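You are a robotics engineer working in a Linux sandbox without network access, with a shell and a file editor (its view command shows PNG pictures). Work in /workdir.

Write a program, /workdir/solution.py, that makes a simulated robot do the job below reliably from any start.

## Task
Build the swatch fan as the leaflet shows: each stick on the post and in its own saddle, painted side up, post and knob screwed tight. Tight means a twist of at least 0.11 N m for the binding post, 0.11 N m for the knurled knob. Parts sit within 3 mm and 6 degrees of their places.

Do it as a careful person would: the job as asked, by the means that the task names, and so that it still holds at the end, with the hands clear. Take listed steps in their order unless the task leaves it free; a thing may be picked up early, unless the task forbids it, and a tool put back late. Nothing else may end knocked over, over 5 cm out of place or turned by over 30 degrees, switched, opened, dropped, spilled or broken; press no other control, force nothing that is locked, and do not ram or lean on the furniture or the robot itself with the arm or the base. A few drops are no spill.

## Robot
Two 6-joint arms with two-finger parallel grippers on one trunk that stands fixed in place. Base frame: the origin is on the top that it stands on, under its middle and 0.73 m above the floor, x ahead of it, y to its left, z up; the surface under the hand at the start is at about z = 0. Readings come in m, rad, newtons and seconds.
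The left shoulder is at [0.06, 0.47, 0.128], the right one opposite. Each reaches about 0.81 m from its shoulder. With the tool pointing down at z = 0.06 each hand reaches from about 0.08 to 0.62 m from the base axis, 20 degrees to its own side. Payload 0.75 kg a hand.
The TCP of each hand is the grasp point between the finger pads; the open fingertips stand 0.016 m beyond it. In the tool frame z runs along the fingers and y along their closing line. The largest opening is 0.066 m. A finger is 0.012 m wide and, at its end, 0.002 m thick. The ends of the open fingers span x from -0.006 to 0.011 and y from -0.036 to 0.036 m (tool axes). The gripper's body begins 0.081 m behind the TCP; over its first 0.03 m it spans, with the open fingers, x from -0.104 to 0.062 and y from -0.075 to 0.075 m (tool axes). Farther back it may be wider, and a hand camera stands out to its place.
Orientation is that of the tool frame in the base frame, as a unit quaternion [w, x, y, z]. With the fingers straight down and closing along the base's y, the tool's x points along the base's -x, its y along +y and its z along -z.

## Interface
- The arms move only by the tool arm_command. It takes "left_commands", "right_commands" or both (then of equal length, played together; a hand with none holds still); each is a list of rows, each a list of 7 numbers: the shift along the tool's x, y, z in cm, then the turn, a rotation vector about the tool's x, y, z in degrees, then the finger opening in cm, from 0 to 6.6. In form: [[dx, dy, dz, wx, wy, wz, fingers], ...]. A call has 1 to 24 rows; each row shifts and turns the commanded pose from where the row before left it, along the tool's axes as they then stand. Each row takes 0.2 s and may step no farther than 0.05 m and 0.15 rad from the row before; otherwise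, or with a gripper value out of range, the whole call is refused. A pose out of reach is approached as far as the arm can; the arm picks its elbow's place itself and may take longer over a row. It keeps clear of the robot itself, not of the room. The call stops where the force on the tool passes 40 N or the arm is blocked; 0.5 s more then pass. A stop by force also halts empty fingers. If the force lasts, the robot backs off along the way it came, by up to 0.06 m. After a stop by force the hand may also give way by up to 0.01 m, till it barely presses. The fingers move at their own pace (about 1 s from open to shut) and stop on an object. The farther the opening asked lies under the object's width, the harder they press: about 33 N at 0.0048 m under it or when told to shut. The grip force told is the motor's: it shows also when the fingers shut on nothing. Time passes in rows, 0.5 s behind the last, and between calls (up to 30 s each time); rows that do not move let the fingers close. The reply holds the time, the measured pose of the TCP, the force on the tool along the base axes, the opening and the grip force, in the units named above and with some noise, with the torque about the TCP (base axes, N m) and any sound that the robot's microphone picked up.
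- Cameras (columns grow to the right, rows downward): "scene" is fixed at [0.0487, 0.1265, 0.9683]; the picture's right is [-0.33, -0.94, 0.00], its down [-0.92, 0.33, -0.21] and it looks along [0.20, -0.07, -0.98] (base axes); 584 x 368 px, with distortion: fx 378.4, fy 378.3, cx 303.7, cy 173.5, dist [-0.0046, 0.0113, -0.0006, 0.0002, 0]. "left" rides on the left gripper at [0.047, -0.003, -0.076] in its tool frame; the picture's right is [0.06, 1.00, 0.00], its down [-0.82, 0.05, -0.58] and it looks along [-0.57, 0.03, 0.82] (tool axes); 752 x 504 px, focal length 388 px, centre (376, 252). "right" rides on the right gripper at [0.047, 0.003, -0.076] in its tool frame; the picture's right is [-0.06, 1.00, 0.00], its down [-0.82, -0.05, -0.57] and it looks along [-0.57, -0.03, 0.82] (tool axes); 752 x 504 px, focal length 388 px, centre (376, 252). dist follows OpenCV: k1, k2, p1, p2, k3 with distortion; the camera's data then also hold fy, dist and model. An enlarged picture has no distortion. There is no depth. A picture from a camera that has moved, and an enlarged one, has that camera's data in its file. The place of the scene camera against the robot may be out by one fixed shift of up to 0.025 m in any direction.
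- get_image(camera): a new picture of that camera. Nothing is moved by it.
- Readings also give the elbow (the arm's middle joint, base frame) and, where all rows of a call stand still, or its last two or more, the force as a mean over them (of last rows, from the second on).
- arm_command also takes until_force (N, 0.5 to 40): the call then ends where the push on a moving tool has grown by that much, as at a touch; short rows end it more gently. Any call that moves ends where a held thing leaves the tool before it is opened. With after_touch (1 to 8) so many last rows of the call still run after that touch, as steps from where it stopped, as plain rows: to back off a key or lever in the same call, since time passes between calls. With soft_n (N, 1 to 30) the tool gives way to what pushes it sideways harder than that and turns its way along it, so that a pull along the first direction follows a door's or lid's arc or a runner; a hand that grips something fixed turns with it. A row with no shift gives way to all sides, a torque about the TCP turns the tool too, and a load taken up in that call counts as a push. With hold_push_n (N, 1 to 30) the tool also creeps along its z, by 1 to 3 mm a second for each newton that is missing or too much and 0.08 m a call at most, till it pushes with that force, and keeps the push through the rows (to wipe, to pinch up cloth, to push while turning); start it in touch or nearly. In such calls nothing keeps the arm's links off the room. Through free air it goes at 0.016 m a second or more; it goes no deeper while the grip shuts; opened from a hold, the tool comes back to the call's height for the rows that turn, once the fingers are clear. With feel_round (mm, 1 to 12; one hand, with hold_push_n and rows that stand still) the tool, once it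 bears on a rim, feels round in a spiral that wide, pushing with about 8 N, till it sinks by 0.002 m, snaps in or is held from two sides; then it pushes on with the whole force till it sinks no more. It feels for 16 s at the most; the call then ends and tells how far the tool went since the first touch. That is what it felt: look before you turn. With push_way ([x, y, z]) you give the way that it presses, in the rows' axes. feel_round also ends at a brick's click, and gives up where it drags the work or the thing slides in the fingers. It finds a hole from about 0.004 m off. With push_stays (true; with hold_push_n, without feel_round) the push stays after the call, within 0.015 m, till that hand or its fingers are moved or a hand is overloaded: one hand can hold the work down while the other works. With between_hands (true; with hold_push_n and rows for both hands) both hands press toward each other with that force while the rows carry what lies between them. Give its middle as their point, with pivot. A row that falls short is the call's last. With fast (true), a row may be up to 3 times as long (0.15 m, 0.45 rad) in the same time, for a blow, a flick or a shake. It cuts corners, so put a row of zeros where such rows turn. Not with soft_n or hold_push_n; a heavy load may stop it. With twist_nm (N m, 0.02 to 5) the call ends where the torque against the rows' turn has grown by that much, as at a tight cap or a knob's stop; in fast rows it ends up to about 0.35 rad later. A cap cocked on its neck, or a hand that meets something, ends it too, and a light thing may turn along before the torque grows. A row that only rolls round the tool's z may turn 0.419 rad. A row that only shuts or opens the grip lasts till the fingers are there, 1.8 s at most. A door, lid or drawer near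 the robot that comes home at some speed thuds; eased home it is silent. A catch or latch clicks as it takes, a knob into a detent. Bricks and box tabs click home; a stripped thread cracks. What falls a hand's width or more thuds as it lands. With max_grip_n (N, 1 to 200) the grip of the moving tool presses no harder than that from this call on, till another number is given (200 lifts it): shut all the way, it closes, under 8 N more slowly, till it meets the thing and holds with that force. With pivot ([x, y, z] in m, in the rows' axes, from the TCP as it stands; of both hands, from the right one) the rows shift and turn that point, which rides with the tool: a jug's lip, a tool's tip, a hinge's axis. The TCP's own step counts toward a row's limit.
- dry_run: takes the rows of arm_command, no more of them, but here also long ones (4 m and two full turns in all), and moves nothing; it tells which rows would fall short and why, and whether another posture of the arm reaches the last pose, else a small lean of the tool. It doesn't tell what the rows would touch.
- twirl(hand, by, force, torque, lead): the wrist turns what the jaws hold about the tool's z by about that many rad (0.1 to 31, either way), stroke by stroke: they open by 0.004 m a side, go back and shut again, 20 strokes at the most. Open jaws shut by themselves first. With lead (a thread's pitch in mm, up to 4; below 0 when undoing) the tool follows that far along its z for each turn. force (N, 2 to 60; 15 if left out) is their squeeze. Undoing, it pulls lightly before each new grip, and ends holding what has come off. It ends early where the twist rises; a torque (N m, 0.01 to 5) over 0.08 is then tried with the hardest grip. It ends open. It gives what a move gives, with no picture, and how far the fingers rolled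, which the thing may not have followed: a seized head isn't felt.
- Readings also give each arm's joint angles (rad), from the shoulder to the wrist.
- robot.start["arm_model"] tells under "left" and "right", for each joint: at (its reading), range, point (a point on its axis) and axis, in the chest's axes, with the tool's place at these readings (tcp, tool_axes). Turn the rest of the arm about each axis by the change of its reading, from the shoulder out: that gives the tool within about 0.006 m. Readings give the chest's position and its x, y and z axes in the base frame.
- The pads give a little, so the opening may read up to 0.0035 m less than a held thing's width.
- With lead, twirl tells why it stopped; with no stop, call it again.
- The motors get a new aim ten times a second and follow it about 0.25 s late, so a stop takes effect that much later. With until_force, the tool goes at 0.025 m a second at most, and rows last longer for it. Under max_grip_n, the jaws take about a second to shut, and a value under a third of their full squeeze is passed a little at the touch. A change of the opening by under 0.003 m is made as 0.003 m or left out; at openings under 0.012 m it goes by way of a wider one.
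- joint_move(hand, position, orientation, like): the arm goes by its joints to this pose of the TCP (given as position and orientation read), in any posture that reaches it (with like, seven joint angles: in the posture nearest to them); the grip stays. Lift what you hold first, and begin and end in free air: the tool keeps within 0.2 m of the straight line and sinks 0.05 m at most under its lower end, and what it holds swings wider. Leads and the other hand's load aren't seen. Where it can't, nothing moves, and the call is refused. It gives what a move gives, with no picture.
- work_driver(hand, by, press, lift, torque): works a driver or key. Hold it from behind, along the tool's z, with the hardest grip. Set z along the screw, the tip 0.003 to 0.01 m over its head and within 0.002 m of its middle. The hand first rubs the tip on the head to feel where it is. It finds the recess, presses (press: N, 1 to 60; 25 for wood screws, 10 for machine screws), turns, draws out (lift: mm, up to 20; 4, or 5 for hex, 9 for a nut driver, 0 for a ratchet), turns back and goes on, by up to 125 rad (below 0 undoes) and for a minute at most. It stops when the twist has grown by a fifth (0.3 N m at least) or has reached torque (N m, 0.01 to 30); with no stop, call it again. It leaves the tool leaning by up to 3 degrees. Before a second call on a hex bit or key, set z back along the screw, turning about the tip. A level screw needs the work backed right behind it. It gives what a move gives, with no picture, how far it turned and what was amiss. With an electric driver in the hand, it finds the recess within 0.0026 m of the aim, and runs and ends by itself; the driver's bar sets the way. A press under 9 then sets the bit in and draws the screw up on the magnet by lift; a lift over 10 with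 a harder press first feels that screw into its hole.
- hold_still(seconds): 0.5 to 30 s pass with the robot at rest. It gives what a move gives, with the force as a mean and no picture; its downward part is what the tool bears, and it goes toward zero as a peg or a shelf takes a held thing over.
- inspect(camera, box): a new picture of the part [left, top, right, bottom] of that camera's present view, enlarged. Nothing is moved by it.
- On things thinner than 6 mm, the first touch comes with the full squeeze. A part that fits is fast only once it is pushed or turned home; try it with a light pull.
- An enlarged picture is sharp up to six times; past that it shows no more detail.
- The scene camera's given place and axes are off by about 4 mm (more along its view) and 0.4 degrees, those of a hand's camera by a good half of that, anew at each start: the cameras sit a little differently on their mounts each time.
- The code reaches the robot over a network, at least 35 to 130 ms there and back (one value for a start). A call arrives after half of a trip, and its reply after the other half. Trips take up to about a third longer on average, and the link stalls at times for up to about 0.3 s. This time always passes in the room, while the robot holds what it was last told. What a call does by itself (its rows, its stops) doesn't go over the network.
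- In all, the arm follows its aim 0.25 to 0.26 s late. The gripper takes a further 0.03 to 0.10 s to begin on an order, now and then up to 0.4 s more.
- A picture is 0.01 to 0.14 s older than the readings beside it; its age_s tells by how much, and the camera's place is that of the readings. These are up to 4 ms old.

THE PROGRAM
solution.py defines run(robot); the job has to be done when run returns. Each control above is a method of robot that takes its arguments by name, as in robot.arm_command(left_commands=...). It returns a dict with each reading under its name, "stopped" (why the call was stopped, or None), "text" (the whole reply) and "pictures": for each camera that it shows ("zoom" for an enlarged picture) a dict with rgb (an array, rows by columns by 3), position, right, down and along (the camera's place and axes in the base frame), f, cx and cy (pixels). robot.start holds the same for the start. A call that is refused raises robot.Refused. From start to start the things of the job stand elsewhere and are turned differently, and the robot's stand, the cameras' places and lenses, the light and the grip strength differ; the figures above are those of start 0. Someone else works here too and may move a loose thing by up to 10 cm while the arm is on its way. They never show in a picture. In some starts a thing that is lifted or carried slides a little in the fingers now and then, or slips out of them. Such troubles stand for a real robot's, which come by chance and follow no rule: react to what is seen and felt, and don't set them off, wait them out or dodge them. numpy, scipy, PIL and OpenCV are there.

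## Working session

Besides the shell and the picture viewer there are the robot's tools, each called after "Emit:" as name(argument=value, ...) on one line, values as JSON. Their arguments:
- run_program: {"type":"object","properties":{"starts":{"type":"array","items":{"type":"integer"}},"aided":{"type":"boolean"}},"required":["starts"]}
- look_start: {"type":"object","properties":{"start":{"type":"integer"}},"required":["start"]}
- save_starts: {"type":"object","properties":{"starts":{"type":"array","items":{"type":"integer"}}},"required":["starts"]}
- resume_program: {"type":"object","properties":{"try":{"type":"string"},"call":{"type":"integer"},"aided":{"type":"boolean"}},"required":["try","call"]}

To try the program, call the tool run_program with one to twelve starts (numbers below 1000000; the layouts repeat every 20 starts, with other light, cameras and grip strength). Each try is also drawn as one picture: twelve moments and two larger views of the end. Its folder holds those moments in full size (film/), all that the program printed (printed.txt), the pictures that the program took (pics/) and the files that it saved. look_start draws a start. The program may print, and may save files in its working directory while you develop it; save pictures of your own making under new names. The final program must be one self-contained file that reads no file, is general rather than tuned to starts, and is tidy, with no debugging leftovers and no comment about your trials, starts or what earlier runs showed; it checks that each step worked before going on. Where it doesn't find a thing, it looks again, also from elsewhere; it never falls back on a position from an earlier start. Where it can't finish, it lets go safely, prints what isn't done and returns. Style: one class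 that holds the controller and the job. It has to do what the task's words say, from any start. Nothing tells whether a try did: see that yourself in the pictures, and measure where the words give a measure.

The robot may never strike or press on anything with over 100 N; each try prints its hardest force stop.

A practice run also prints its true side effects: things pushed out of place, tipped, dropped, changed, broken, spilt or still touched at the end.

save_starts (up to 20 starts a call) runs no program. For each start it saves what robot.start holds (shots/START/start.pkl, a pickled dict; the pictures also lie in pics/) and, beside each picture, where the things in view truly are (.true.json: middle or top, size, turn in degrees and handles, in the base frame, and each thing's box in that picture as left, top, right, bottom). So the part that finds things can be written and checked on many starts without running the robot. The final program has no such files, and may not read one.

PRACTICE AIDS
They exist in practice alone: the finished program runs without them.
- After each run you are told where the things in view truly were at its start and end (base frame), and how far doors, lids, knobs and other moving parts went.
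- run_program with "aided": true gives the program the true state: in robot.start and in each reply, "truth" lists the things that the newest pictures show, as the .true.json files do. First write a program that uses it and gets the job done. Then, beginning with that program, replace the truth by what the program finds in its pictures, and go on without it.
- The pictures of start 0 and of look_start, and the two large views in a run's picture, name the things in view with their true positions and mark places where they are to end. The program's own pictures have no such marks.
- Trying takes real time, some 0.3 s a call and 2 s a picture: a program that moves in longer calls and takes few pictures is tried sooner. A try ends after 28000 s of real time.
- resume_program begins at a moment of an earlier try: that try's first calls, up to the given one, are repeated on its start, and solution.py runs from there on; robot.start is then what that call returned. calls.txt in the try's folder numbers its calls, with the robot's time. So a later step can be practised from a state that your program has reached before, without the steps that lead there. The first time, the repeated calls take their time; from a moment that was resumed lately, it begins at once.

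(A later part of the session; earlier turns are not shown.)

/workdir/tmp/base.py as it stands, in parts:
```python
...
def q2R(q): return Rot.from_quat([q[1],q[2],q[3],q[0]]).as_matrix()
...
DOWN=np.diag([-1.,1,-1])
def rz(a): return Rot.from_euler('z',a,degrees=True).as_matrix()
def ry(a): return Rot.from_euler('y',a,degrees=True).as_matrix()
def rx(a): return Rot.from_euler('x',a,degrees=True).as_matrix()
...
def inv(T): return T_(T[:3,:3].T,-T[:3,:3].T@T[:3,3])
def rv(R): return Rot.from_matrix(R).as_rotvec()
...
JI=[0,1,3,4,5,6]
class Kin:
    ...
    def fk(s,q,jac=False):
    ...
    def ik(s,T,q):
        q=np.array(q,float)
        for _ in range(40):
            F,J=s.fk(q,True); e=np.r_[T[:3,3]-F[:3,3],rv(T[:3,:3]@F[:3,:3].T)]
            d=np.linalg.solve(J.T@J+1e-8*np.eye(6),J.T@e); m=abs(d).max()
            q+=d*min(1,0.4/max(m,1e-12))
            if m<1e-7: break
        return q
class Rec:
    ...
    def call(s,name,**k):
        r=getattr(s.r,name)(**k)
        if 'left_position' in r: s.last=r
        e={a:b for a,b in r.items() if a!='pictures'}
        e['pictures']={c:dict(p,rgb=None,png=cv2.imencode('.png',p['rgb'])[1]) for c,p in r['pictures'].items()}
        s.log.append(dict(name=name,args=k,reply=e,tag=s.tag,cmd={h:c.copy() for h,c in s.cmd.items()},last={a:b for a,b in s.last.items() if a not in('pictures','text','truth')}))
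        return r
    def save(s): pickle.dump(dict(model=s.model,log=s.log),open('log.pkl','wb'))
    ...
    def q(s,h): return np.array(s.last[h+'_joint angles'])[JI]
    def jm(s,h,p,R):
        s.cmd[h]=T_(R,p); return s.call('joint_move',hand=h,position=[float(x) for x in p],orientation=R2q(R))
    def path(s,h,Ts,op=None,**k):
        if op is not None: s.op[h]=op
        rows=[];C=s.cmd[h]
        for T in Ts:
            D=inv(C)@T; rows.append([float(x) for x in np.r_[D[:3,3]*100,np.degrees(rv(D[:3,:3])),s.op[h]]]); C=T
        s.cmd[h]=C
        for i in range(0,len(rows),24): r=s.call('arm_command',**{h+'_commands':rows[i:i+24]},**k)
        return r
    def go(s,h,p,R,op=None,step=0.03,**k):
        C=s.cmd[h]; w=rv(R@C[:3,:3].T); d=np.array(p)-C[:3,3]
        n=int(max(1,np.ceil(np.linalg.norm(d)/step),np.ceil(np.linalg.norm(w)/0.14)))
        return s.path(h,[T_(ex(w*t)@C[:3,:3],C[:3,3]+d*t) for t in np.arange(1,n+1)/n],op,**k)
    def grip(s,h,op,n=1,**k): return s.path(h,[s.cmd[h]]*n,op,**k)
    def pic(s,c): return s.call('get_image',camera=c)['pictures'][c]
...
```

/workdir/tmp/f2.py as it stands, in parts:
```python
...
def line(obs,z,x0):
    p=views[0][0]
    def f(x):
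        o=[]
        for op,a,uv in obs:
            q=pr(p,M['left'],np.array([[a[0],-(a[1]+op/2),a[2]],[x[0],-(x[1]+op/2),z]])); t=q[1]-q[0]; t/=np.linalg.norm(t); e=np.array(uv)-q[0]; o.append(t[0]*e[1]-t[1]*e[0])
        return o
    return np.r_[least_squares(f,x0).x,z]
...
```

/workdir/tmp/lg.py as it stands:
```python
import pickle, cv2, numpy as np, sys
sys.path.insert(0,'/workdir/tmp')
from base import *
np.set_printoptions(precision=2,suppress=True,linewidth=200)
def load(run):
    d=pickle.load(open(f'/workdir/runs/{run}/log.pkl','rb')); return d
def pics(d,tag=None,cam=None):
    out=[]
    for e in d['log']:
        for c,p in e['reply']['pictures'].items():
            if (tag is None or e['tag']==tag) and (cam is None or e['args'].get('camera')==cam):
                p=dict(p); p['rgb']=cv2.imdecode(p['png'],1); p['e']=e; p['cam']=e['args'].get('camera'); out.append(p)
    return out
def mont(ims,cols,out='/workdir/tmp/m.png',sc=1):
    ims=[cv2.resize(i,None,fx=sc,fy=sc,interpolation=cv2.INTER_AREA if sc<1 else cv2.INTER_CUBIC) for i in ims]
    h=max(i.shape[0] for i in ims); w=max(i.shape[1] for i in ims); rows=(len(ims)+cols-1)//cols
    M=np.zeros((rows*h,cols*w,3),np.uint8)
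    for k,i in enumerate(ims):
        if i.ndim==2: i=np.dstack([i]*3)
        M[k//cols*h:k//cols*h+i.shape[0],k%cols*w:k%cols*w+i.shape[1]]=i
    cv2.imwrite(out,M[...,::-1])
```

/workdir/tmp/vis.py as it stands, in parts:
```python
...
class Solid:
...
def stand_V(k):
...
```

```bash
cd /workdir/tmp; cat > f4.py <<'E'
from lg import *; from vis import *
F=pickle.load(open('fing.pkl','rb')); K,views=pickle.load(open('stand.pkl','rb'))
K.update(h0=12,z0=24,dz=3.1,back=27.8,R=87.8,bw=87.8,a0=77,da=14,r1=74.6,r2=82.5,w=8.85,wc=8.85,g=6.2,h1=3.2,g2=8.5,h2=6.1,sr=3,sh=20,st=2)
sol=[Solid(v) for v in stand_V(K)]
for p in views:
    p['rgb']=cv2.imdecode(p['png'],1); p['C'],p['q'],m,p['sd']=fit(p,p['C'],sol,sigs=(2,1.2,0.8,0.7),mask=p['mask'],step=0.002); del p['rgb'],p['G']
pickle.dump((K,views),open('stand2.pkl','wb'))
E
python3 f4.py; cat > f5.py <<'E'
from lg import *; from vis import *
F=pickle.load(open('fing.pkl','rb')); K,views=pickle.load(open('stand2.pkl','rb'))
np.set_printoptions(precision=1)
for p in views:
    if (p['s'],p['cam']) not in((0,'left'),(1,'right')): continue
    h=p['cam']; Tt=p['C']@inv(F['cams'][p['s'],h]); Tr=p['C0']@inv(F['M'][h])
    print(p['s'],h[0],p['e']['tag'],Tr[:3,3]*1e3,'err',(Tt[:3,3]-Tr[:3,3])*1e3,np.degrees(rv(Tt[:3,:3]@Tr[:3,:3].T)),'q',np.degrees(np.array(p['e']['last'][h+'_joint angles'])[JI]).round(0).astype(int))
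E
python3 f5.py
```

```text
0 l stand [ 26.8   3.  133. ] err [2.6 5.5 0.6] [ 1.3  1.2 -0.9] q [62 21 79  0 81 63]
0 l stand [27.2  2.  97.7] err [2.8 5.7 0.4] [ 1.3  1.2 -0.9] q [62 23 84  0 74 62]
0 l stand [ 21.9  18.6 125.8] err [2.1 5.9 0.9] [ 1.2  0.9 -0.9] q [ 62  19  84   0  79 101]
0 l stand [22.  18.9 96.8] err [2.3 5.6 0.3] [ 1.5  0.9 -0.7] q [ 62  19  89   0  72 101]
0 l stand [  8.2  31.3 127.6] err [1.6 5.8 0.7] [ 1.4  0.6 -1. ] q [ 63  15  89   0  77 139]
0 l stand [ 8.3 30.5 97.9] err [2.4 5.8 0.3] [ 1.6  0.8 -0.8] q [ 63  16  94   0  71 140]
0 l stand [ 18.2  21.6 132.2] err [2.1 5.6 0.5] [ 1.4  0.9 -0.9] q [ 62  17  85   0  78 102]
0 l stand [20.4 18.8 97.7] err [2.4 5.4 0.4] [ 1.5  0.8 -0.8] q [ 62  19  89   0  72 102]
0 l stand [ 28.7   4.2 130.4] err [2.7 5.9 0.8] [ 1.2  1.2 -0.9] q [62 21 80  0 80 63]
0 l stand [29.8  2.  96.6] err [2.9 5.8 0.5] [ 1.3  1.2 -0.9] q [62 23 84  0 74 62]
0 l stand [ 23.  -14.6 131.6] err [2.8 5.2 0.5] [ 1.6  1.1 -0.8] q [64 24 75  0 82 24]
0 l stand [ 23.4 -15.9  95.4] err [2.8 5.3 0.3] [ 1.5  1.1 -0.8] q [64 25 80  0 76 24]
0 l stand [  6.1 -24.5 124.9] err [2.8 5.3 0.2] [ 1.6  1.1 -0.8] q [ 66  25  74   0  83 -10]
0 l stand [  7.4 -27.3  95.1] err [3.  5.4 0.2] [ 1.5  1.  -0.8] q [ 66  26  78   0  76 -10]
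0 l stand [ 21.2 -18.8 123.6] err [2.6 5.2 0.5] [ 1.5  1.1 -0.9] q [64 26 74  0 83 23]
0 l stand [ 20.1 -17.4  93.7] err [3.  5.5 0.2] [ 1.5  1.1 -0.8] q [64 26 80  0 76 24]
0 l stand [ 26.9  -0.8 123.7] err [2.7 5.4 0.8] [ 1.3  1.2 -0.9] q [62 23 78  0 81 61]
0 l stand [27.9 -0.2 95.3] err [2.9 5.8 0.6] [ 1.3  1.2 -0.9] q [62 23 83  0 74 62]
0 l stand [-59.    0.9 185.6] err [2.8 7.3 1. ] [ 1.3  0.9 -1.1] q [73 14 79  0 89 72]
0 l stand [ 39.   79.1 150.3] err [2.9 6.  0.1] [ 0.8  1.5 -1. ] q [55 10 93  0 80 56]
0 l stand [ -2.5 -76.8 147.8] err [2.6 6.  1.1] [ 1.4  0.9 -1. ] q [69 35 54  0 93 69]
0 l stand [  0.7  -3.4 233.3] err [1.9 5.4 0.7] [ 1.5  0.9 -1. ] q [ 65  20  62   0 100  65]
0 l stand [-48.1  52.1 110.2] err [2.6 5.4 1.1] [ 1.7  1.  -0.7] q [ 69   9 102   0  71  69]
0 l stand [-50.3 -45.3 112.4] err [3.  6.2 0.5] [ 1.6  0.8 -0.9] q [73 25 77  0 79 73]
0 l small [17.4  0.6 94.4] err [2.7 5.9 0.7] [ 1.3  1.1 -0.9] q [63 23 84  0 75 64]
0 l small [19.7  2.  94.7] err [2.6 5.8 0.5] [ 1.3  1.1 -0.9] q [63 23 84  0 75 63]
0 l small [22.5  3.3 95.2] err [2.8 5.5 0.7] [ 1.3  1.1 -0.8] q [63 23 84  0 75 63]
0 l small [26.9  4.  97.5] err [2.7 5.7 0.5] [ 1.3  1.2 -0.9] q [62 23 83  0 76 62]
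0 l small [27.2  3.3 98.3] err [2.8 5.7 0.3] [ 1.3  1.2 -0.9] q [62 23 83  0 76 62]
0 l small [25.1  2.4 97.5] err [2.8 5.7 0.6] [ 1.3  1.2 -0.9] q [62 23 83  0 75 62]
0 l small [21.3  2.7 94.8] err [2.7 5.8 0.4] [ 1.3  1.1 -0.8] q [63 23 84  0 75 63]
0 l small [19.3  5.9 95.2] err [3.  5.7 0.4] [ 1.3  1.2 -0.9] q [63 22 85  0 75 63]
0 l small [17.7  8.8 95.6] err [3.  5.8 0.5] [ 1.3  1.1 -0.8] q [63 22 86  0 75 63]
0 l small [16.6 12.  95.5] err [2.9 5.8 0.5] [ 1.3  1.1 -0.9] q [63 21 87  0 74 63]
0 l small [16.6 12.2 95.6] err [2.8 5.9 0.6] [ 1.3  1.1 -0.9] q [63 21 87  0 74 63]
0 l small [ 18.    9.5 100.2] err [2.9 5.7 0.4] [ 1.3  1.1 -0.8] q [63 21 86  0 75 63]
0 l small [ 19.3   5.4 101.1] err [2.9 5.7 0.4] [ 1.3  1.1 -0.9] q [63 21 85  0 75 63]
1 r stand [ 27.9  -2.9 131.9] err [ 1.2 -2.4  1.3] [-0.1  1.1 -1. ] q [64 27 70  0 85 64]
1 r stand [29.2 -0.5 96.1] err [ 1.1 -2.3  1.1] [-0.1  1.  -1. ] q [64 28 75  0 78 64]
1 r stand [ 22.2  15.5 130. ] err [ 0.9 -2.2  1.4] [-0.3  0.8 -1. ] q [65 30 65  0 87 26]
1 r stand [23.8 18.3 95.2] err [ 1.  -2.1  1.2] [-0.2  0.9 -1. ] q [65 32 69  0 80 26]
1 r stand [  7.3  25.9 124.7] err [ 0.8 -2.4  1.3] [-0.3  0.7 -1. ] q [67 32 64  0 87 -9]
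1 r stand [ 8.4 28.3 94. ] err [ 1.1 -2.6  1.1] [-0.1  0.8 -1. ] q [67 32 69  0 80 -9]
1 r stand [ 20.2  18.5 121.5] err [ 0.9 -2.2  1.3] [-0.2  0.9 -0.9] q [66 32 65  0 86 25]
1 r stand [20.4 18.3 93.1] err [ 0.8 -2.5  1.4] [-0.2  0.9 -1. ] q [66 32 70  0 80 25]
1 r stand [ 27.4   1.2 123.6] err [ 1.4 -2.2  1.5] [-0.2  1.1 -1. ] q [64 28 69  0 84 63]
1 r stand [25.7 -2.5 90.6] err [ 1.2 -2.5  1.2] [-0.1  1.  -1. ] q [64 28 76  0 77 63]
1 r stand [ 19.6 -18.1 126.4] err [ 1.1 -2.5  1.1] [-0.1  0.9 -0.9] q [ 64  24  76   0  82 103]
1 r stand [ 19.3 -19.9  97.2] err [ 1.1 -2.7  1.1] [-0.   0.8 -1. ] q [ 64  24  82   0  75 103]
1 r stand [  7.8 -30.4 126.9] err [ 1.  -2.8  1.2] [-0.   0.8 -0.9] q [ 64  21  81   0  80 141]
1 r stand [  8.3 -30.6  96.8] err [ 1.2 -2.7  0.7] [-0.1  0.7 -1. ] q [ 64  21  86   0  73 142]
1 r stand [ 19.  -22.8 130.8] err [ 0.9 -2.6  1. ] [-0.   0.8 -0.9] q [ 64  22  78   0  81 104]
1 r stand [ 21.5 -17.6  94.5] err [ 1.1 -2.5  0.8] [-0.   0.8 -1. ] q [ 64  25  81   0  75 103]
1 r stand [ 28.5  -4.6 130.3] err [ 1.2 -2.1  1.4] [-0.1  1.1 -1.1] q [64 27 71  0 84 64]
1 r stand [30.6 -0.4 95.4] err [ 1.1 -2.5  1.3] [-0.1  1.  -1. ] q [64 28 75  0 77 64]
1 r stand [-59.    0.2 178.9] err [ 1.1 -2.4  1.9] [-0.4  1.1 -0.9] q [74 21 71  0 91 74]
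1 r stand [ 38.   77.9 148.1] err [ 1.8 -2.7  0.7] [-0.4  1.  -0.7] q [ 67  56  14   0 111  66]
1 r stand [ -2.  -78.7 151.3] err [-0.  -2.3  1.4] [-0.1  0.8 -1. ] q [63 10 91  0 80 63]
1 r stand [ -0.2  -5.1 242.1] err [ 0.7 -3.8  1.2] [ 0.   0.8 -0.6] q [ 67  25  53   0 104  67]
1 r stand [-48.1  47.3 115. ] err [ 1.  -2.9  1.6] [-0.   1.  -0.8] q [74 31 66  0 83 74]
1 r stand [-53.8 -50.6 106.9] err [ 0.6 -2.2  1.2] [-0.3  0.9 -1.1] q [71 14 96  0 72 71]
1 r small [ 14.6  -5.  100.3] err [ 0.8 -2.6  0.9] [-0.   0.8 -1. ] q [65 26 77  0 78 65]
1 r small [18.5 -3.7 99.4] err [ 1.  -2.6  0.9] [-0.   0.9 -1. ] q [65 27 76  0 78 65]
1 r small [ 21.6  -3.2 100.3] err [ 0.9 -2.6  1.2] [-0.1  0.9 -1.1] q [64 27 76  0 78 64]
1 r small [ 25.4  -4.  100.2] err [ 1.1 -2.4  1.2] [-0.1  1.  -1. ] q [64 28 75  0 78 64]
1 r small [ 25.7  -3.6 100.2] err [ 1.1 -2.4  1.3] [-0.1  1.  -1. ] q [64 28 75  0 78 64]
1 r small [23.6 -3.8 98.1] err [ 1.3 -2.5  1.1] [-0.1  1.  -1. ] q [64 28 76  0 78 64]
1 r small [19.9 -3.3 97.1] err [ 1.  -2.4  1. ] [-0.   0.9 -1. ] q [65 28 76  0 78 65]
1 r small [18.8 -3.1 97.8] err [ 1.1 -2.5  1. ] [-0.1  0.9 -1. ] q [65 28 76  0 78 65]
1 r small [ 18.9   1.6 101.4] err [ 1.  -2.5  1.1] [-0.   0.9 -1. ] q [65 28 74  0 79 65]
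1 r small [ 19.    4.5 101.3] err [ 1.  -2.4  1. ] [-0.   0.8 -0.9] q [65 29 73  0 79 65]
1 r small [18.9  4.6 99.6] err [ 1.1 -2.4  1.4] [ 0.   0.9 -0.9] q [65 29 74  0 79 65]
1 r small [17.4  1.1 94.7] err [ 0.9 -2.4  0.9] [-0.   0.8 -0.9] q [65 29 75  0 79 65]
1 r small [15.5 -2.4 94.3] err [ 1.2 -2.5  0.9] [-0.   0.8 -1. ] q [65 28 76  0 78 65]
```

```bash
cd /workdir; cat tmp/base.py > solution.py; cat >> solution.py <<'E'
def run(robot):
    c=Rec(robot); rng=np.random.default_rng(0)
    try:
        S=[t for t in robot.start['truth'] if t['name']=='fan stand'][0]['centre']
        stud=np.array([S[0]-0.03,S[1],0])
        park={'left':[0.25,0.42,0.3],'right':[0.25,-0.42,0.3]}
        for h in park: c.jm(h,park[h],DOWN)
        for h in ('left','right'):
            k=c.kin[h]; c.tag='move'
            c.jm(h,stud+[0,0,0.15],DOWN)
            q0=k.ik(c.cmd[h],c.q(h)); 
            c.tag='ramp'
            a=np.r_[np.arange(1,16),np.arange(14,-16,-1),np.arange(-14,1)]*0.002
            for x in a: c.path(h,[k.fk(q0+x*np.array([1,-1,1,1,1,1]))])
            c.tag='step'
            for x in (0.04,-0.04,0.04,-0.04,0.1,-0.1,0):
                c.path(h,[k.fk(q0+x*np.array([1,-1,1,1,1,1])*t+(1-t)*(k.ik(c.cmd[h],q0)-q0)) for t in (0.2,0.4,0.6,0.8,1)])
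                for i in range(3): c.call('hold_still',seconds=0.5)
                c.call('hold_still',seconds=5)
            c.tag='move'
            c.jm(h,park[h],DOWN)
    finally: c.save()
E
```

```text
(no output)
```

Emit:
run_program(starts=[0], aided=true)

```text
start 0: the program ran to its end; ended at 256 s after 196 calls; force stops 0; side effects: none; picture: runs/007_start0/film.png
truly, at the start (base frame, m): swatch stick middle [0.25, -0.166, 0.018], turned -74.0 degrees; swatch stick middle [0.35, 0.322, 0.018], turned 83.0 degrees; swatch stick middle [0.352, -0.139, 0.018], turned -74.0 degrees; swatch stick middle [0.245, 0.333, 0.018], turned 83.0 degrees; swatch stick middle [0.181, -0.184, 0.018], turned -76.0 degrees; swatch stick middle [0.384, 0.319, 0.018], turned 84.0 degrees; swatch stick middle [0.282, -0.157, 0.018], turned -76.0 degrees; swatch stick middle [0.279, 0.329, 0.018], turned 84.0 degrees; swatch stick middle [0.216, -0.175, 0.018], turned -75.0 degrees; swatch stick middle [0.417, 0.316, 0.018], turned 85.0 degrees; swatch stick middle [0.313, 0.326, 0.018], turned 85.0 degrees; swatch stick middle [0.317, -0.148, 0.018], turned -75.0 degrees; spacer collar middle [0.435, 0.037, 0.005], turned -106.0 degrees; binding post middle [0.14, 0.286, 0.009], turned 63.0 degrees; knurled knob middle [0.415, 0.192, 0.007], turned 21.0 degrees; fan stand middle [0.275, 0.065, 0.032], turned -90.0 degrees
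truly, at the end (base frame, m): swatch stick middle [0.25, -0.166, 0.018], turned -74.0 degrees; swatch stick middle [0.35, 0.322, 0.018], turned 83.0 degrees; swatch stick middle [0.352, -0.139, 0.018], turned -74.0 degrees; swatch stick middle [0.245, 0.333, 0.018], turned 83.0 degrees; swatch stick middle [0.181, -0.184, 0.018], turned -76.0 degrees; swatch stick middle [0.384, 0.319, 0.018], turned 84.0 degrees; swatch stick middle [0.282, -0.157, 0.018], turned -76.0 degrees; swatch stick middle [0.279, 0.329, 0.018], turned 84.0 degrees; swatch stick middle [0.216, -0.175, 0.018], turned -75.0 degrees; swatch stick middle [0.417, 0.316, 0.018], turned 85.0 degrees; swatch stick middle [0.313, 0.326, 0.018], turned 85.0 degrees; swatch stick middle [0.317, -0.148, 0.018], turned -75.0 degrees; spacer collar middle [0.435, 0.037, 0.005], turned -106.0 degrees; binding post middle [0.14, 0.286, 0.009], turned 63.0 degrees; knurled knob middle [0.415, 0.192, 0.007], turned 21.0 degrees; open polish bottle middle [0.269, -0.35, 0.033], turned -78.0 degrees
```

```bash
cd /workdir/tmp; python3 -c "import matplotlib" ; cat >> lg.py <<'E'
def plot(series,w=420,h=260,title=''):
    im=np.full((h,w,3),255,np.uint8); X=np.concatenate([s[0] for s in series]);Y=np.concatenate([s[1] for s in series])
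    x0,x1,y0,y1=X.min(),X.max()+1e-9,Y.min(),Y.max()+1e-9
    f=lambda x,y:(int(35+(x-x0)/(x1-x0)*(w-45)),int(h-20-(y-y0)/(y1-y0)*(h-40)))
    for y in np.linspace(y0,y1,5): cv2.line(im,f(x0,y),f(x1,y),(220,220,220)); cv2.putText(im,'%.3g'%y,(0,f(x0,y)[1]),0,.35,(0,0,0))
    for x in np.linspace(x0,x1,5): cv2.putText(im,'%.3g'%x,(f(x,y0)[0]-12,h-5),0,.35,(0,0,0))
    for s,col in zip(series,[(220,0,0),(0,0,220),(0,150,0),(200,0,200),(0,0,0),(0,180,180)]*5):
        P=[f(x,y) for x,y in zip(*s)]
        for a,b in zip(P,P[1:]): cv2.line(im,a,b,col)
        for a in P: cv2.circle(im,a,1,col,-1)
    cv2.putText(im,title,(40,12),0,.45,(0,0,0)); return im
E
cat > f6.py <<'E'
from lg import *
d=load('007_start0'); ims=[]
for h in('left','right'):
    k=Kin(d['model'][h]); L=[e for e in d['log'] if e['tag'] in('ramp','step')]; n=len(L)//2; L=L[:n] if h=='left' else L[n:]
    Q=[];C=[];Tq=[];QI=[]
    for e in L:
        r=e['reply']; q=np.array(r[h+'_joint angles'])[JI]; Q.append(q); C.append(k.ik(e['cmd'][h],q)); Tq.append(k.fk(q,True)[1].T@np.r_[r[h+'_ft_force'],r[h+'_ft_torque']])
        QI.append(k.fk(q)[:3,3]-r[h+'_position'])
    Q,C,Tq,QI=map(np.array,(Q,C,Tq,QI)); print(QI.mean(0)*1e3,QI.std(0)*1e3)
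    m=60
    for j in range(6): ims.append(plot([((C[:m,j]-C[59,j])*1e3,(Q[:m,j]-C[:m,j])*1e3)],290,220,f'{h} j{j} q-cmd vs cmd'))
    for j in range(6): ims.append(plot([(np.arange(len(Q)-m),(Q[m:,j]-C[m:,j])*1e3)],290,220,f'{h} j{j} steps'))
    for j in range(6):
        a=np.polyfit(Q[:,j]-C[:,j],Tq[:,j],1); print(h,j,'kp',a[0].round(1),'centre',(-a[1]/a[0]*1e3).round(1),'res mrad',(np.std(np.polyval(a,Q[:,j]-C[:,j])-Tq[:,j])/a[0]*1e3).round(2))
mont(ims,6)
E
python3 f6.py
```

```text
[ 0.05 -0.06 -0.06] [0.32 0.22 0.3 ]
left 0 kp 29.2 centre 1.7 res mrad 8.82
left 1 kp -28.0 centre 28.5 res mrad -16.47
left 2 kp 372.8 centre 7.6 res mrad 4.05
left 3 kp 43.1 centre 0.8 res mrad 3.41
left 4 kp 302.0 centre 0.9 res mrad 4.58
left 5 kp 14.1 centre -1.0 res mrad 3.5
[ 0.02  0.01 -0.  ] [0.35 0.21 0.37]
right 0 kp 50.4 centre 0.1 res mrad 6.06
right 1 kp -61.8 centre 13.0 res mrad -19.5
right 2 kp 62.7 centre 44.0 res mrad 44.11
right 3 kp 32.1 centre -0.7 res mrad 4.95
right 4 kp 132.3 centre -17.0 res mrad 18.85
right 5 kp 19.0 centre 0.3 res mrad 2.98Traceback (most recent call last):
  File "<string>", line 1, in <module>
    import matplotlib
ModuleNotFoundError: No module named 'matplotlib'
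```

View /workdir/tmp/m.png

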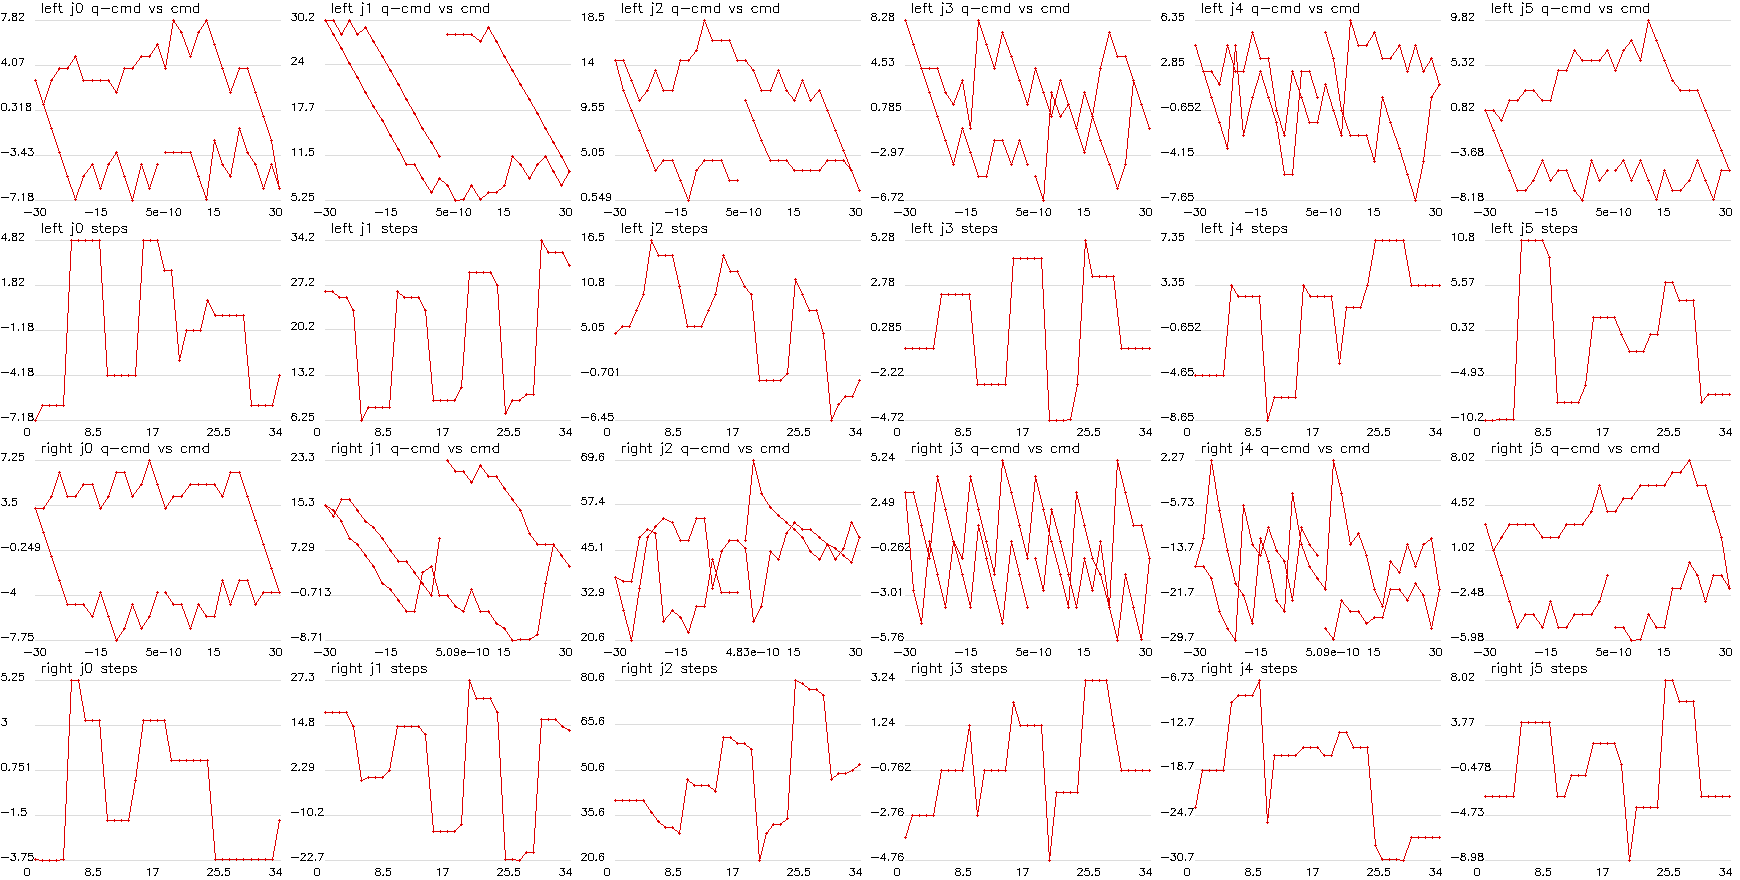

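```bash
cd /workdir; cat tmp/base.py > solution.py; cat >> solution.py <<'E'
def run(robot):
    c=Rec(robot); rng=np.random.default_rng(0)
    try:
        S=[t for t in robot.start['truth'] if t['name']=='fan stand'][0]['centre']
        stud=np.array([S[0]-0.03,S[1],0])
        park={'left':[0.25,0.42,0.3],'right':[0.25,-0.42,0.3]}
        for h in park: c.jm(h,park[h],DOWN)
        for h in ('left',):
            k=c.kin[h]; c.tag='move'
            c.jm(h,stud+[0,0,0.12],DOWN)
            q0=k.ik(c.cmd[h],c.q(h)); 
            for j in (0,3,4,2,1):
                c.tag=f'ramp{j}'
                a=np.r_[np.arange(1,25),np.arange(23,-1,-1)]*(0.001 if j!=1 else 0.0015)
                for x in a: c.path(h,[k.fk(q0+x*np.eye(6)[j])])
            c.tag='same'
            for i in range(30): c.path(h,[c.cmd[h]])
    finally: c.save()
E
```

```text
(no output)
```

Emit:
run_program(starts=[0], aided=true)

```text
start 0: the program ran to its end; ended at 222 s after 273 calls; force stops 0; side effects: none; picture: runs/008_start0/film.png
truly, at the start (base frame, m): swatch stick middle [0.25, -0.166, 0.018], turned -74.0 degrees; swatch stick middle [0.35, 0.322, 0.018], turned 83.0 degrees; swatch stick middle [0.352, -0.139, 0.018], turned -74.0 degrees; swatch stick middle [0.245, 0.333, 0.018], turned 83.0 degrees; swatch stick middle [0.181, -0.184, 0.018], turned -76.0 degrees; swatch stick middle [0.384, 0.319, 0.018], turned 84.0 degrees; swatch stick middle [0.282, -0.157, 0.018], turned -76.0 degrees; swatch stick middle [0.279, 0.329, 0.018], turned 84.0 degrees; swatch stick middle [0.216, -0.175, 0.018], turned -75.0 degrees; swatch stick middle [0.417, 0.316, 0.018], turned 85.0 degrees; swatch stick middle [0.313, 0.326, 0.018], turned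 85.0 degrees; swatch stick middle [0.317, -0.148, 0.018], turned -75.0 degrees; spacer collar middle [0.435, 0.037, 0.005], turned -106.0 degrees; binding post middle [0.14, 0.286, 0.009], turned 63.0 degrees; knurled knob middle [0.415, 0.192, 0.007], turned 21.0 degrees; fan stand middle [0.275, 0.065, 0.032], turned -90.0 degrees
truly, at the end (base frame, m): swatch stick middle [0.25, -0.166, 0.018], turned -74.0 degrees; swatch stick middle [0.35, 0.322, 0.018], turned 83.0 degrees; swatch stick middle [0.352, -0.139, 0.018], turned -74.0 degrees; swatch stick middle [0.181, -0.184, 0.018], turned -76.0 degrees; swatch stick middle [0.384, 0.319, 0.018], turned 84.0 degrees; swatch stick middle [0.282, -0.157, 0.018], turned -76.0 degrees; swatch stick middle [0.279, 0.329, 0.018], turned 84.0 degrees; swatch stick middle [0.216, -0.175, 0.018], turned -75.0 degrees; swatch stick middle [0.417, 0.316, 0.018], turned 85.0 degrees; swatch stick middle [0.313, 0.326, 0.018], turned 85.0 degrees; swatch stick middle [0.317, -0.148, 0.018], turned -75.0 degrees; spacer collar middle [0.435, 0.037, 0.005], turned -106.0 degrees; binding post middle [0.14, 0.286, 0.009], turned 63.0 degrees; knurled knob middle [0.415, 0.192, 0.007], turned 21.0 degrees; fan stand middle [0.275, 0.065, 0.032], turned -90.0 degrees; stick rest middle [0.266, -0.159, 0.008], turned -75.0 degrees
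```

```bash
cd /workdir/tmp; cat > f7.py <<'E'
from lg import *
d=load('008_start0'); ims=[]; h='left'; k=Kin(d['model'][h])
def est(r):
    q=np.array(r[h+'_joint angles'])[JI]; F,J=k.fk(q,True); e=np.r_[r[h+'_position']-F[:3,3],rv(q2R(r[h+'_orientation'])@F[:3,:3].T)]
    W=np.diag(1/np.array([1e-4]*3+[6e-4]*3)**2); return q+np.linalg.solve(J.T@W@J+np.eye(6)/6e-4**2,J.T@W@e)
for tag in('ramp0','ramp3','ramp4','ramp2','ramp1','same'):
    L=[e for e in d['log'] if e['tag']==tag]
    Q=np.array([est(e['reply']) for e in L]); C=np.array([k.ik(e['cmd'][h],Q[0]) for e in L]); t=np.arange(len(L))
    j=int(tag[-1]) if tag!='same' else 0
    ims.append(plot([(t,(Q[:,i]-Q[0,i])*1e3) for i in range(6)]+[(t,(C[:,j]-Q[0,j])*1e3)],580,330,tag+' r0 b1 g2 m3 k4 c5'))
mont(ims,3)
E
python3 f7.py
```

```text
(no output)
```

View /workdir/tmp/m.png

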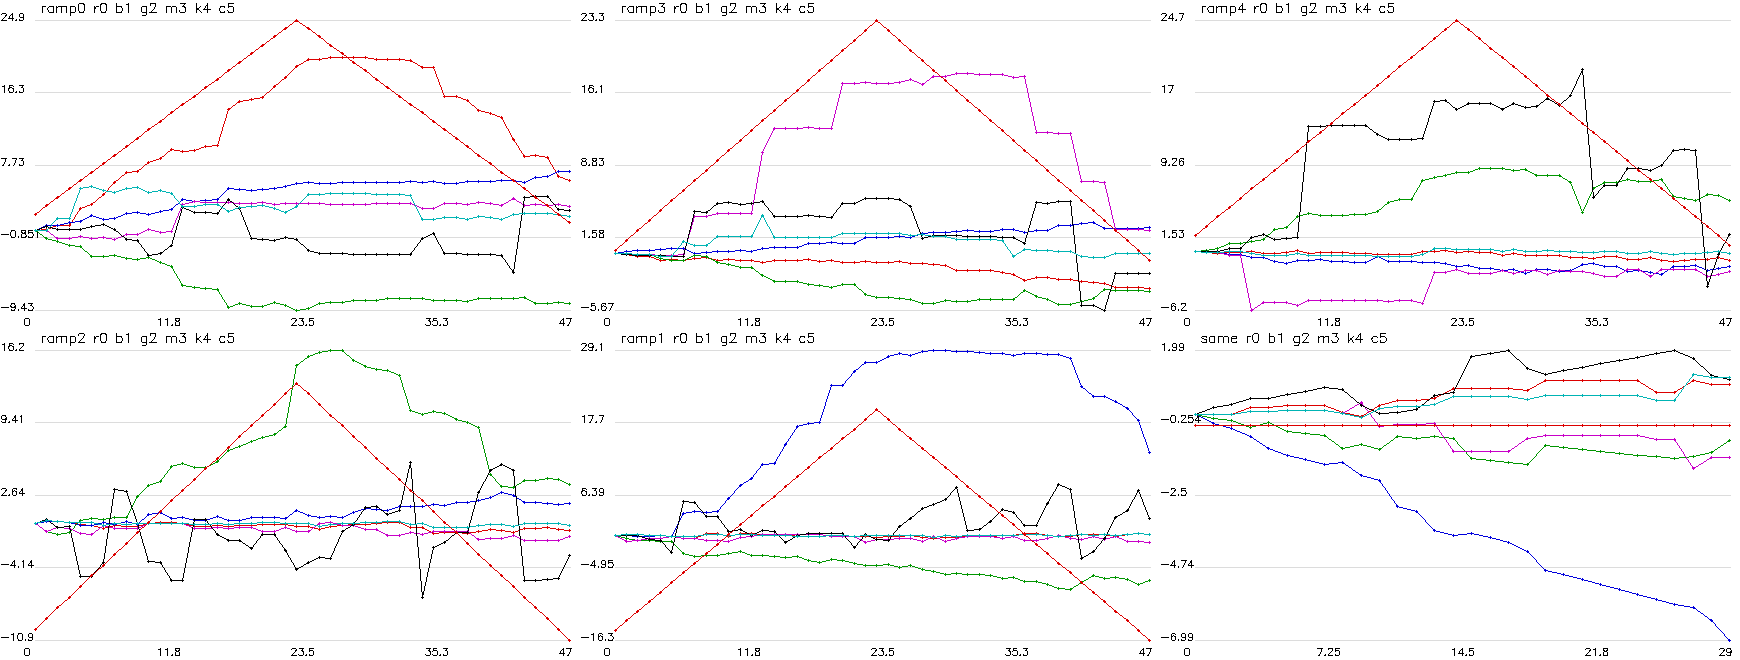

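```bash
cd /workdir; cat tmp/base.py > solution.py; cat >> solution.py <<'E'
def run(robot):
    c=Rec(robot); rng=np.random.default_rng(int(robot.start['left_position'][1]*1e4)%1000)
    try:
        S=[t for t in robot.start['truth'] if t['name']=='fan stand']
        S=S[0]['centre']
        stud=np.array([S[0]-0.03,S[1],0])
        park={'left':[0.25,0.42,0.3],'right':[0.25,-0.42,0.3]}
        for h in park: c.jm(h,park[h],DOWN)
        for h in ('left','right'):
            k=c.kin[h]; sg=1 if h=='left' else -1; n=0; sh=np.array([0.06,0.47*sg,0])
            while n<28:
                p=np.array([rng.uniform(0.13,0.36),sg*rng.uniform(-0.1,0.3),rng.uniform(0.11,0.2)])
                d=stud+[0.03,0,0]-p; yaw=np.degrees(np.arctan2(d[1],d[0]))+rng.uniform(-10,10)
                if np.hypot(*d[:2])>0.26 or np.hypot(*(p-sh)[:2])>0.52 or abs(yaw)>125: continue
                if p[0]<0.2 and abs(yaw)>95: continue
                R=rz(yaw)@ry(rng.uniform(-15,10))@rx(rng.uniform(-8,8))@DOWN
                c.tag='far'; c.jm(h,p,R); c.pic(h); n+=1
            c.tag='move'; c.jm(h,park[h],DOWN)
        c.tag='push'
        h='left' if S[1]>0 else 'right'
        c.jm(h,stud+[-0.05,0.05,0.1],DOWN); c.grip(h,0.3)
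        c.go(h,stud+[-0.05,0.05,0.03],DOWN,step=0.01)
        for x in np.arange(-0.045,0.0,0.005): r=c.go(h,stud+[x,0.05,0.028],DOWN); print(r[h+'_position'],r[h+'_ft_force'],r['stopped'])
        c.go(h,stud+[-0.06,0.05,0.03],DOWN); c.go(h,stud+[-0.06,0.05,0.15],DOWN,op=6.6); c.pic(h)
    finally: c.save()
E
```

```text
(no output)
```

Emit:
run_program(starts=[0,1,8], aided=true)

```text
start 0: the program ran to its end; ended at 122 s after 131 calls; force stops 0; side effects: none; picture: runs/009_start0/film.png
truly, at the start (base frame, m): swatch stick middle [0.25, -0.166, 0.018], turned -74.0 degrees; swatch stick middle [0.35, 0.322, 0.018], turned 83.0 degrees; swatch stick middle [0.352, -0.139, 0.018], turned -74.0 degrees; swatch stick middle [0.245, 0.333, 0.018], turned 83.0 degrees; swatch stick middle [0.181, -0.184, 0.018], turned -76.0 degrees; swatch stick middle [0.384, 0.319, 0.018], turned 84.0 degrees; swatch stick middle [0.282, -0.157, 0.018], turned -76.0 degrees; swatch stick middle [0.279, 0.329, 0.018], turned 84.0 degrees; swatch stick middle [0.216, -0.175, 0.018], turned -75.0 degrees; swatch stick middle [0.417, 0.316, 0.018], turned 85.0 degrees; swatch stick middle [0.313, 0.326, 0.018], turned 85.0 degrees; swatch stick middle [0.317, -0.148, 0.018], turned -75.0 degrees; spacer collar middle [0.435, 0.037, 0.005], turned -106.0 degrees; binding post middle [0.14, 0.286, 0.009], turned 63.0 degrees; knurled knob middle [0.415, 0.192, 0.007], turned 21.0 degrees; fan stand middle [0.275, 0.065, 0.032], turned -90.0 degrees
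truly, at the end (base frame, m): swatch stick middle [0.25, -0.166, 0.018], turned -74.0 degrees; swatch stick middle [0.35, 0.322, 0.018], turned 83.0 degrees; swatch stick middle [0.352, -0.139, 0.018], turned -74.0 degrees; swatch stick middle [0.245, 0.333, 0.018], turned 83.0 degrees; swatch stick middle [0.181, -0.184, 0.018], turned -76.0 degrees; swatch stick middle [0.384, 0.319, 0.018], turned 84.0 degrees; swatch stick middle [0.282, -0.157, 0.018], turned -76.0 degrees; swatch stick middle [0.279, 0.329, 0.018], turned 84.0 degrees; swatch stick middle [0.216, -0.175, 0.018], turned -75.0 degrees; swatch stick middle [0.417, 0.316, 0.018], turned 85.0 degrees; swatch stick middle [0.313, 0.326, 0.018], turned 85.0 degrees; swatch stick middle [0.317, -0.148, 0.018], turned -75.0 degrees; spacer collar middle [0.435, 0.037, 0.005], turned -106.0 degrees; binding post middle [0.14, 0.286, 0.009], turned 63.0 degrees; knurled knob middle [0.415, 0.192, 0.007], turned 21.0 degrees; fan stand middle [0.28, 0.062, 0.032], turned -93.0 degrees
[0.1965, 0.1181, 0.0233] [-2.3, 3.8, 1.9] None
[0.2007, 0.1197, 0.022] [-3.3, 6.1, 1.4] None
[0.205, 0.1196, 0.0221] [-3.0, 6.8, 0.1] None
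[0.2102, 0.1198, 0.0213] [-5.1, 6.6, 0.6] None
[0.2102, 0.1195, 0.0212] [-7.3, 10.3, 2.9] None
[0.2103, 0.1194, 0.0212] [-10.2, 10.8, 2.2] None
[0.2131, 0.1187, 0.0223] [-10.1, 11.2, 4.5] None
[0.2139, 0.1181, 0.0222] [-13.7, 12.6, 6.9] None
[0.2188, 0.1163, 0.0224] [-12.6, 8.2, 5.9] None

start 1: the program ran to its end; ended at 117 s after 131 calls; force stops 0; side effects: none; picture: runs/009_start1/film.png
truly, at the start (base frame, m): swatch stick middle [0.235, -0.277, 0.018], turned -89.0 degrees; swatch stick middle [0.245, 0.166, 0.018], turned 73.0 degrees; swatch stick middle [0.34, -0.277, 0.018], turned -89.0 degrees; swatch stick middle [0.144, 0.195, 0.018], turned 73.0 degrees; swatch stick middle [0.163, -0.278, 0.018], turned -91.0 degrees; swatch stick middle [0.278, 0.157, 0.018], turned 74.0 degrees; swatch stick middle [0.268, -0.277, 0.018], turned -91.0 degrees; swatch stick middle [0.176, 0.186, 0.018], turned 74.0 degrees; swatch stick middle [0.199, -0.278, 0.018], turned -90.0 degrees; swatch stick middle [0.31, 0.148, 0.018], turned 75.0 degrees; swatch stick middle [0.209, 0.176, 0.018], turned 75.0 degrees; swatch stick middle [0.304, -0.277, 0.018], turned -90.0 degrees; spacer collar middle [0.093, -0.017, 0.005], turned 171.0 degrees; binding post middle [0.143, -0.064, 0.008], turned 117.0 degrees; knurled knob middle [0.141, -0.152, 0.007], turned -3.0 degrees; fan stand middle [0.275, -0.035, 0.032], turned -90.0 degrees
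truly, at the end (base frame, m): swatch stick middle [0.235, -0.277, 0.018], turned -89.0 degrees; swatch stick middle [0.245, 0.166, 0.018], turned 73.0 degrees; swatch stick middle [0.34, -0.277, 0.018], turned -89.0 degrees; swatch stick middle [0.144, 0.195, 0.018], turned 73.0 degrees; swatch stick middle [0.163, -0.278, 0.018], turned -91.0 degrees; swatch stick middle [0.278, 0.157, 0.018], turned 74.0 degrees; swatch stick middle [0.268, -0.277, 0.018], turned -91.0 degrees; swatch stick middle [0.176, 0.186, 0.018], turned 74.0 degrees; swatch stick middle [0.199, -0.278, 0.018], turned -90.0 degrees; swatch stick middle [0.31, 0.148, 0.018], turned 75.0 degrees; swatch stick middle [0.209, 0.176, 0.018], turned 75.0 degrees; swatch stick middle [0.304, -0.277, 0.018], turned -90.0 degrees; spacer collar middle [0.093, -0.017, 0.005], turned 171.0 degrees; binding post middle [0.143, -0.064, 0.008], turned 117.0 degrees; knurled knob middle [0.141, -0.152, 0.007], turned -3.0 degrees; fan stand middle [0.278, -0.034, 0.032], turned -92.0 degrees
[0.1957, 0.0117, 0.0218] [-0.9, -3.0, 2.5] None
[0.201, 0.0103, 0.0186] [-3.8, -11.2, 0.1] None
[0.2059, 0.0099, 0.0186] [-4.5, -12.1, 0.1] None
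[0.2106, 0.0108, 0.0181] [-5.4, -11.3, -0.3] None
[0.2111, 0.0109, 0.0181] [-6.0, -12.0, 0.3] None
[0.2111, 0.0113, 0.0182] [-7.6, -13.6, 1.6] None
[0.2116, 0.0123, 0.0186] [-8.8, -14.4, 2.0] None
[0.2137, 0.0143, 0.0194] [-10.2, -14.0, 2.7] None
[0.2165, 0.0164, 0.0202] [-11.2, -12.8, 4.1] None

start 8: the program ran to its end; ended at 115 s after 131 calls; force stops 0; side effects: none; picture: runs/009_start8/film.png
truly, at the start (base frame, m): swatch stick middle [0.192, -0.183, 0.018], turned -97.0 degrees; swatch stick middle [0.329, 0.203, 0.018], turned 84.0 degrees; swatch stick middle [0.296, -0.197, 0.018], turned -97.0 degrees; swatch stick middle [0.224, 0.212, 0.018], turned 84.0 degrees; swatch stick middle [0.121, -0.174, 0.018], turned -99.0 degrees; swatch stick middle [0.363, 0.2, 0.018], turned 85.0 degrees; swatch stick middle [0.225, -0.187, 0.018], turned -99.0 degrees; swatch stick middle [0.258, 0.209, 0.018], turned 85.0 degrees; swatch stick middle [0.156, -0.178, 0.018], turned -98.0 degrees; swatch stick middle [0.397, 0.198, 0.018], turned 86.0 degrees; swatch stick middle [0.292, 0.206, 0.018], turned 86.0 degrees; swatch stick middle [0.26, -0.192, 0.018], turned -98.0 degrees; spacer collar middle [0.468, 0.312, 0.005], turned -65.0 degrees; binding post middle [0.139, -0.023, 0.009], turned -134.0 degrees; knurled knob middle [0.356, -0.153, 0.007], turned -66.0 degrees; fan stand middle [0.275, 0.015, 0.032], turned -90.0 degrees
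truly, at the end (base frame, m): swatch stick middle [0.192, -0.183, 0.018], turned -97.0 degrees; swatch stick middle [0.329, 0.203, 0.018], turned 84.0 degrees; swatch stick middle [0.296, -0.197, 0.018], turned -97.0 degrees; swatch stick middle [0.224, 0.212, 0.018], turned 84.0 degrees; swatch stick middle [0.121, -0.174, 0.018], turned -99.0 degrees; swatch stick middle [0.363, 0.2, 0.018], turned 85.0 degrees; swatch stick middle [0.225, -0.187, 0.018], turned -99.0 degrees; swatch stick middle [0.258, 0.209, 0.018], turned 85.0 degrees; swatch stick middle [0.156, -0.178, 0.018], turned -98.0 degrees; swatch stick middle [0.397, 0.198, 0.018], turned 86.0 degrees; swatch stick middle [0.292, 0.206, 0.018], turned 86.0 degrees; swatch stick middle [0.26, -0.192, 0.018], turned -98.0 degrees; spacer collar middle [0.468, 0.312, 0.005], turned -65.0 degrees; binding post middle [0.139, -0.023, 0.009], turned -134.0 degrees; knurled knob middle [0.356, -0.153, 0.007], turned -66.0 degrees; fan stand middle [0.282, 0.011, 0.032], turned -93.0 degrees
[0.1977, 0.0672, 0.024] [-0.6, -0.5, 3.3] None
[0.2018, 0.0698, 0.0217] [-3.6, 7.0, 1.2] None
[0.2064, 0.0712, 0.0205] [-4.0, 9.6, 1.2] None
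[0.2067, 0.0706, 0.0205] [-5.7, 9.4, 1.2] None
[0.2067, 0.0701, 0.0205] [-9.1, 12.1, 3.9] None
[0.2066, 0.0698, 0.0202] [-12.1, 15.8, 5.9] None
[0.2093, 0.068, 0.0208] [-11.7, 11.4, 7.0] None
[0.2122, 0.067, 0.021] [-13.0, 13.1, 6.7] None
[0.2176, 0.0658, 0.0215] [-12.3, 11.8, 5.6] None
```

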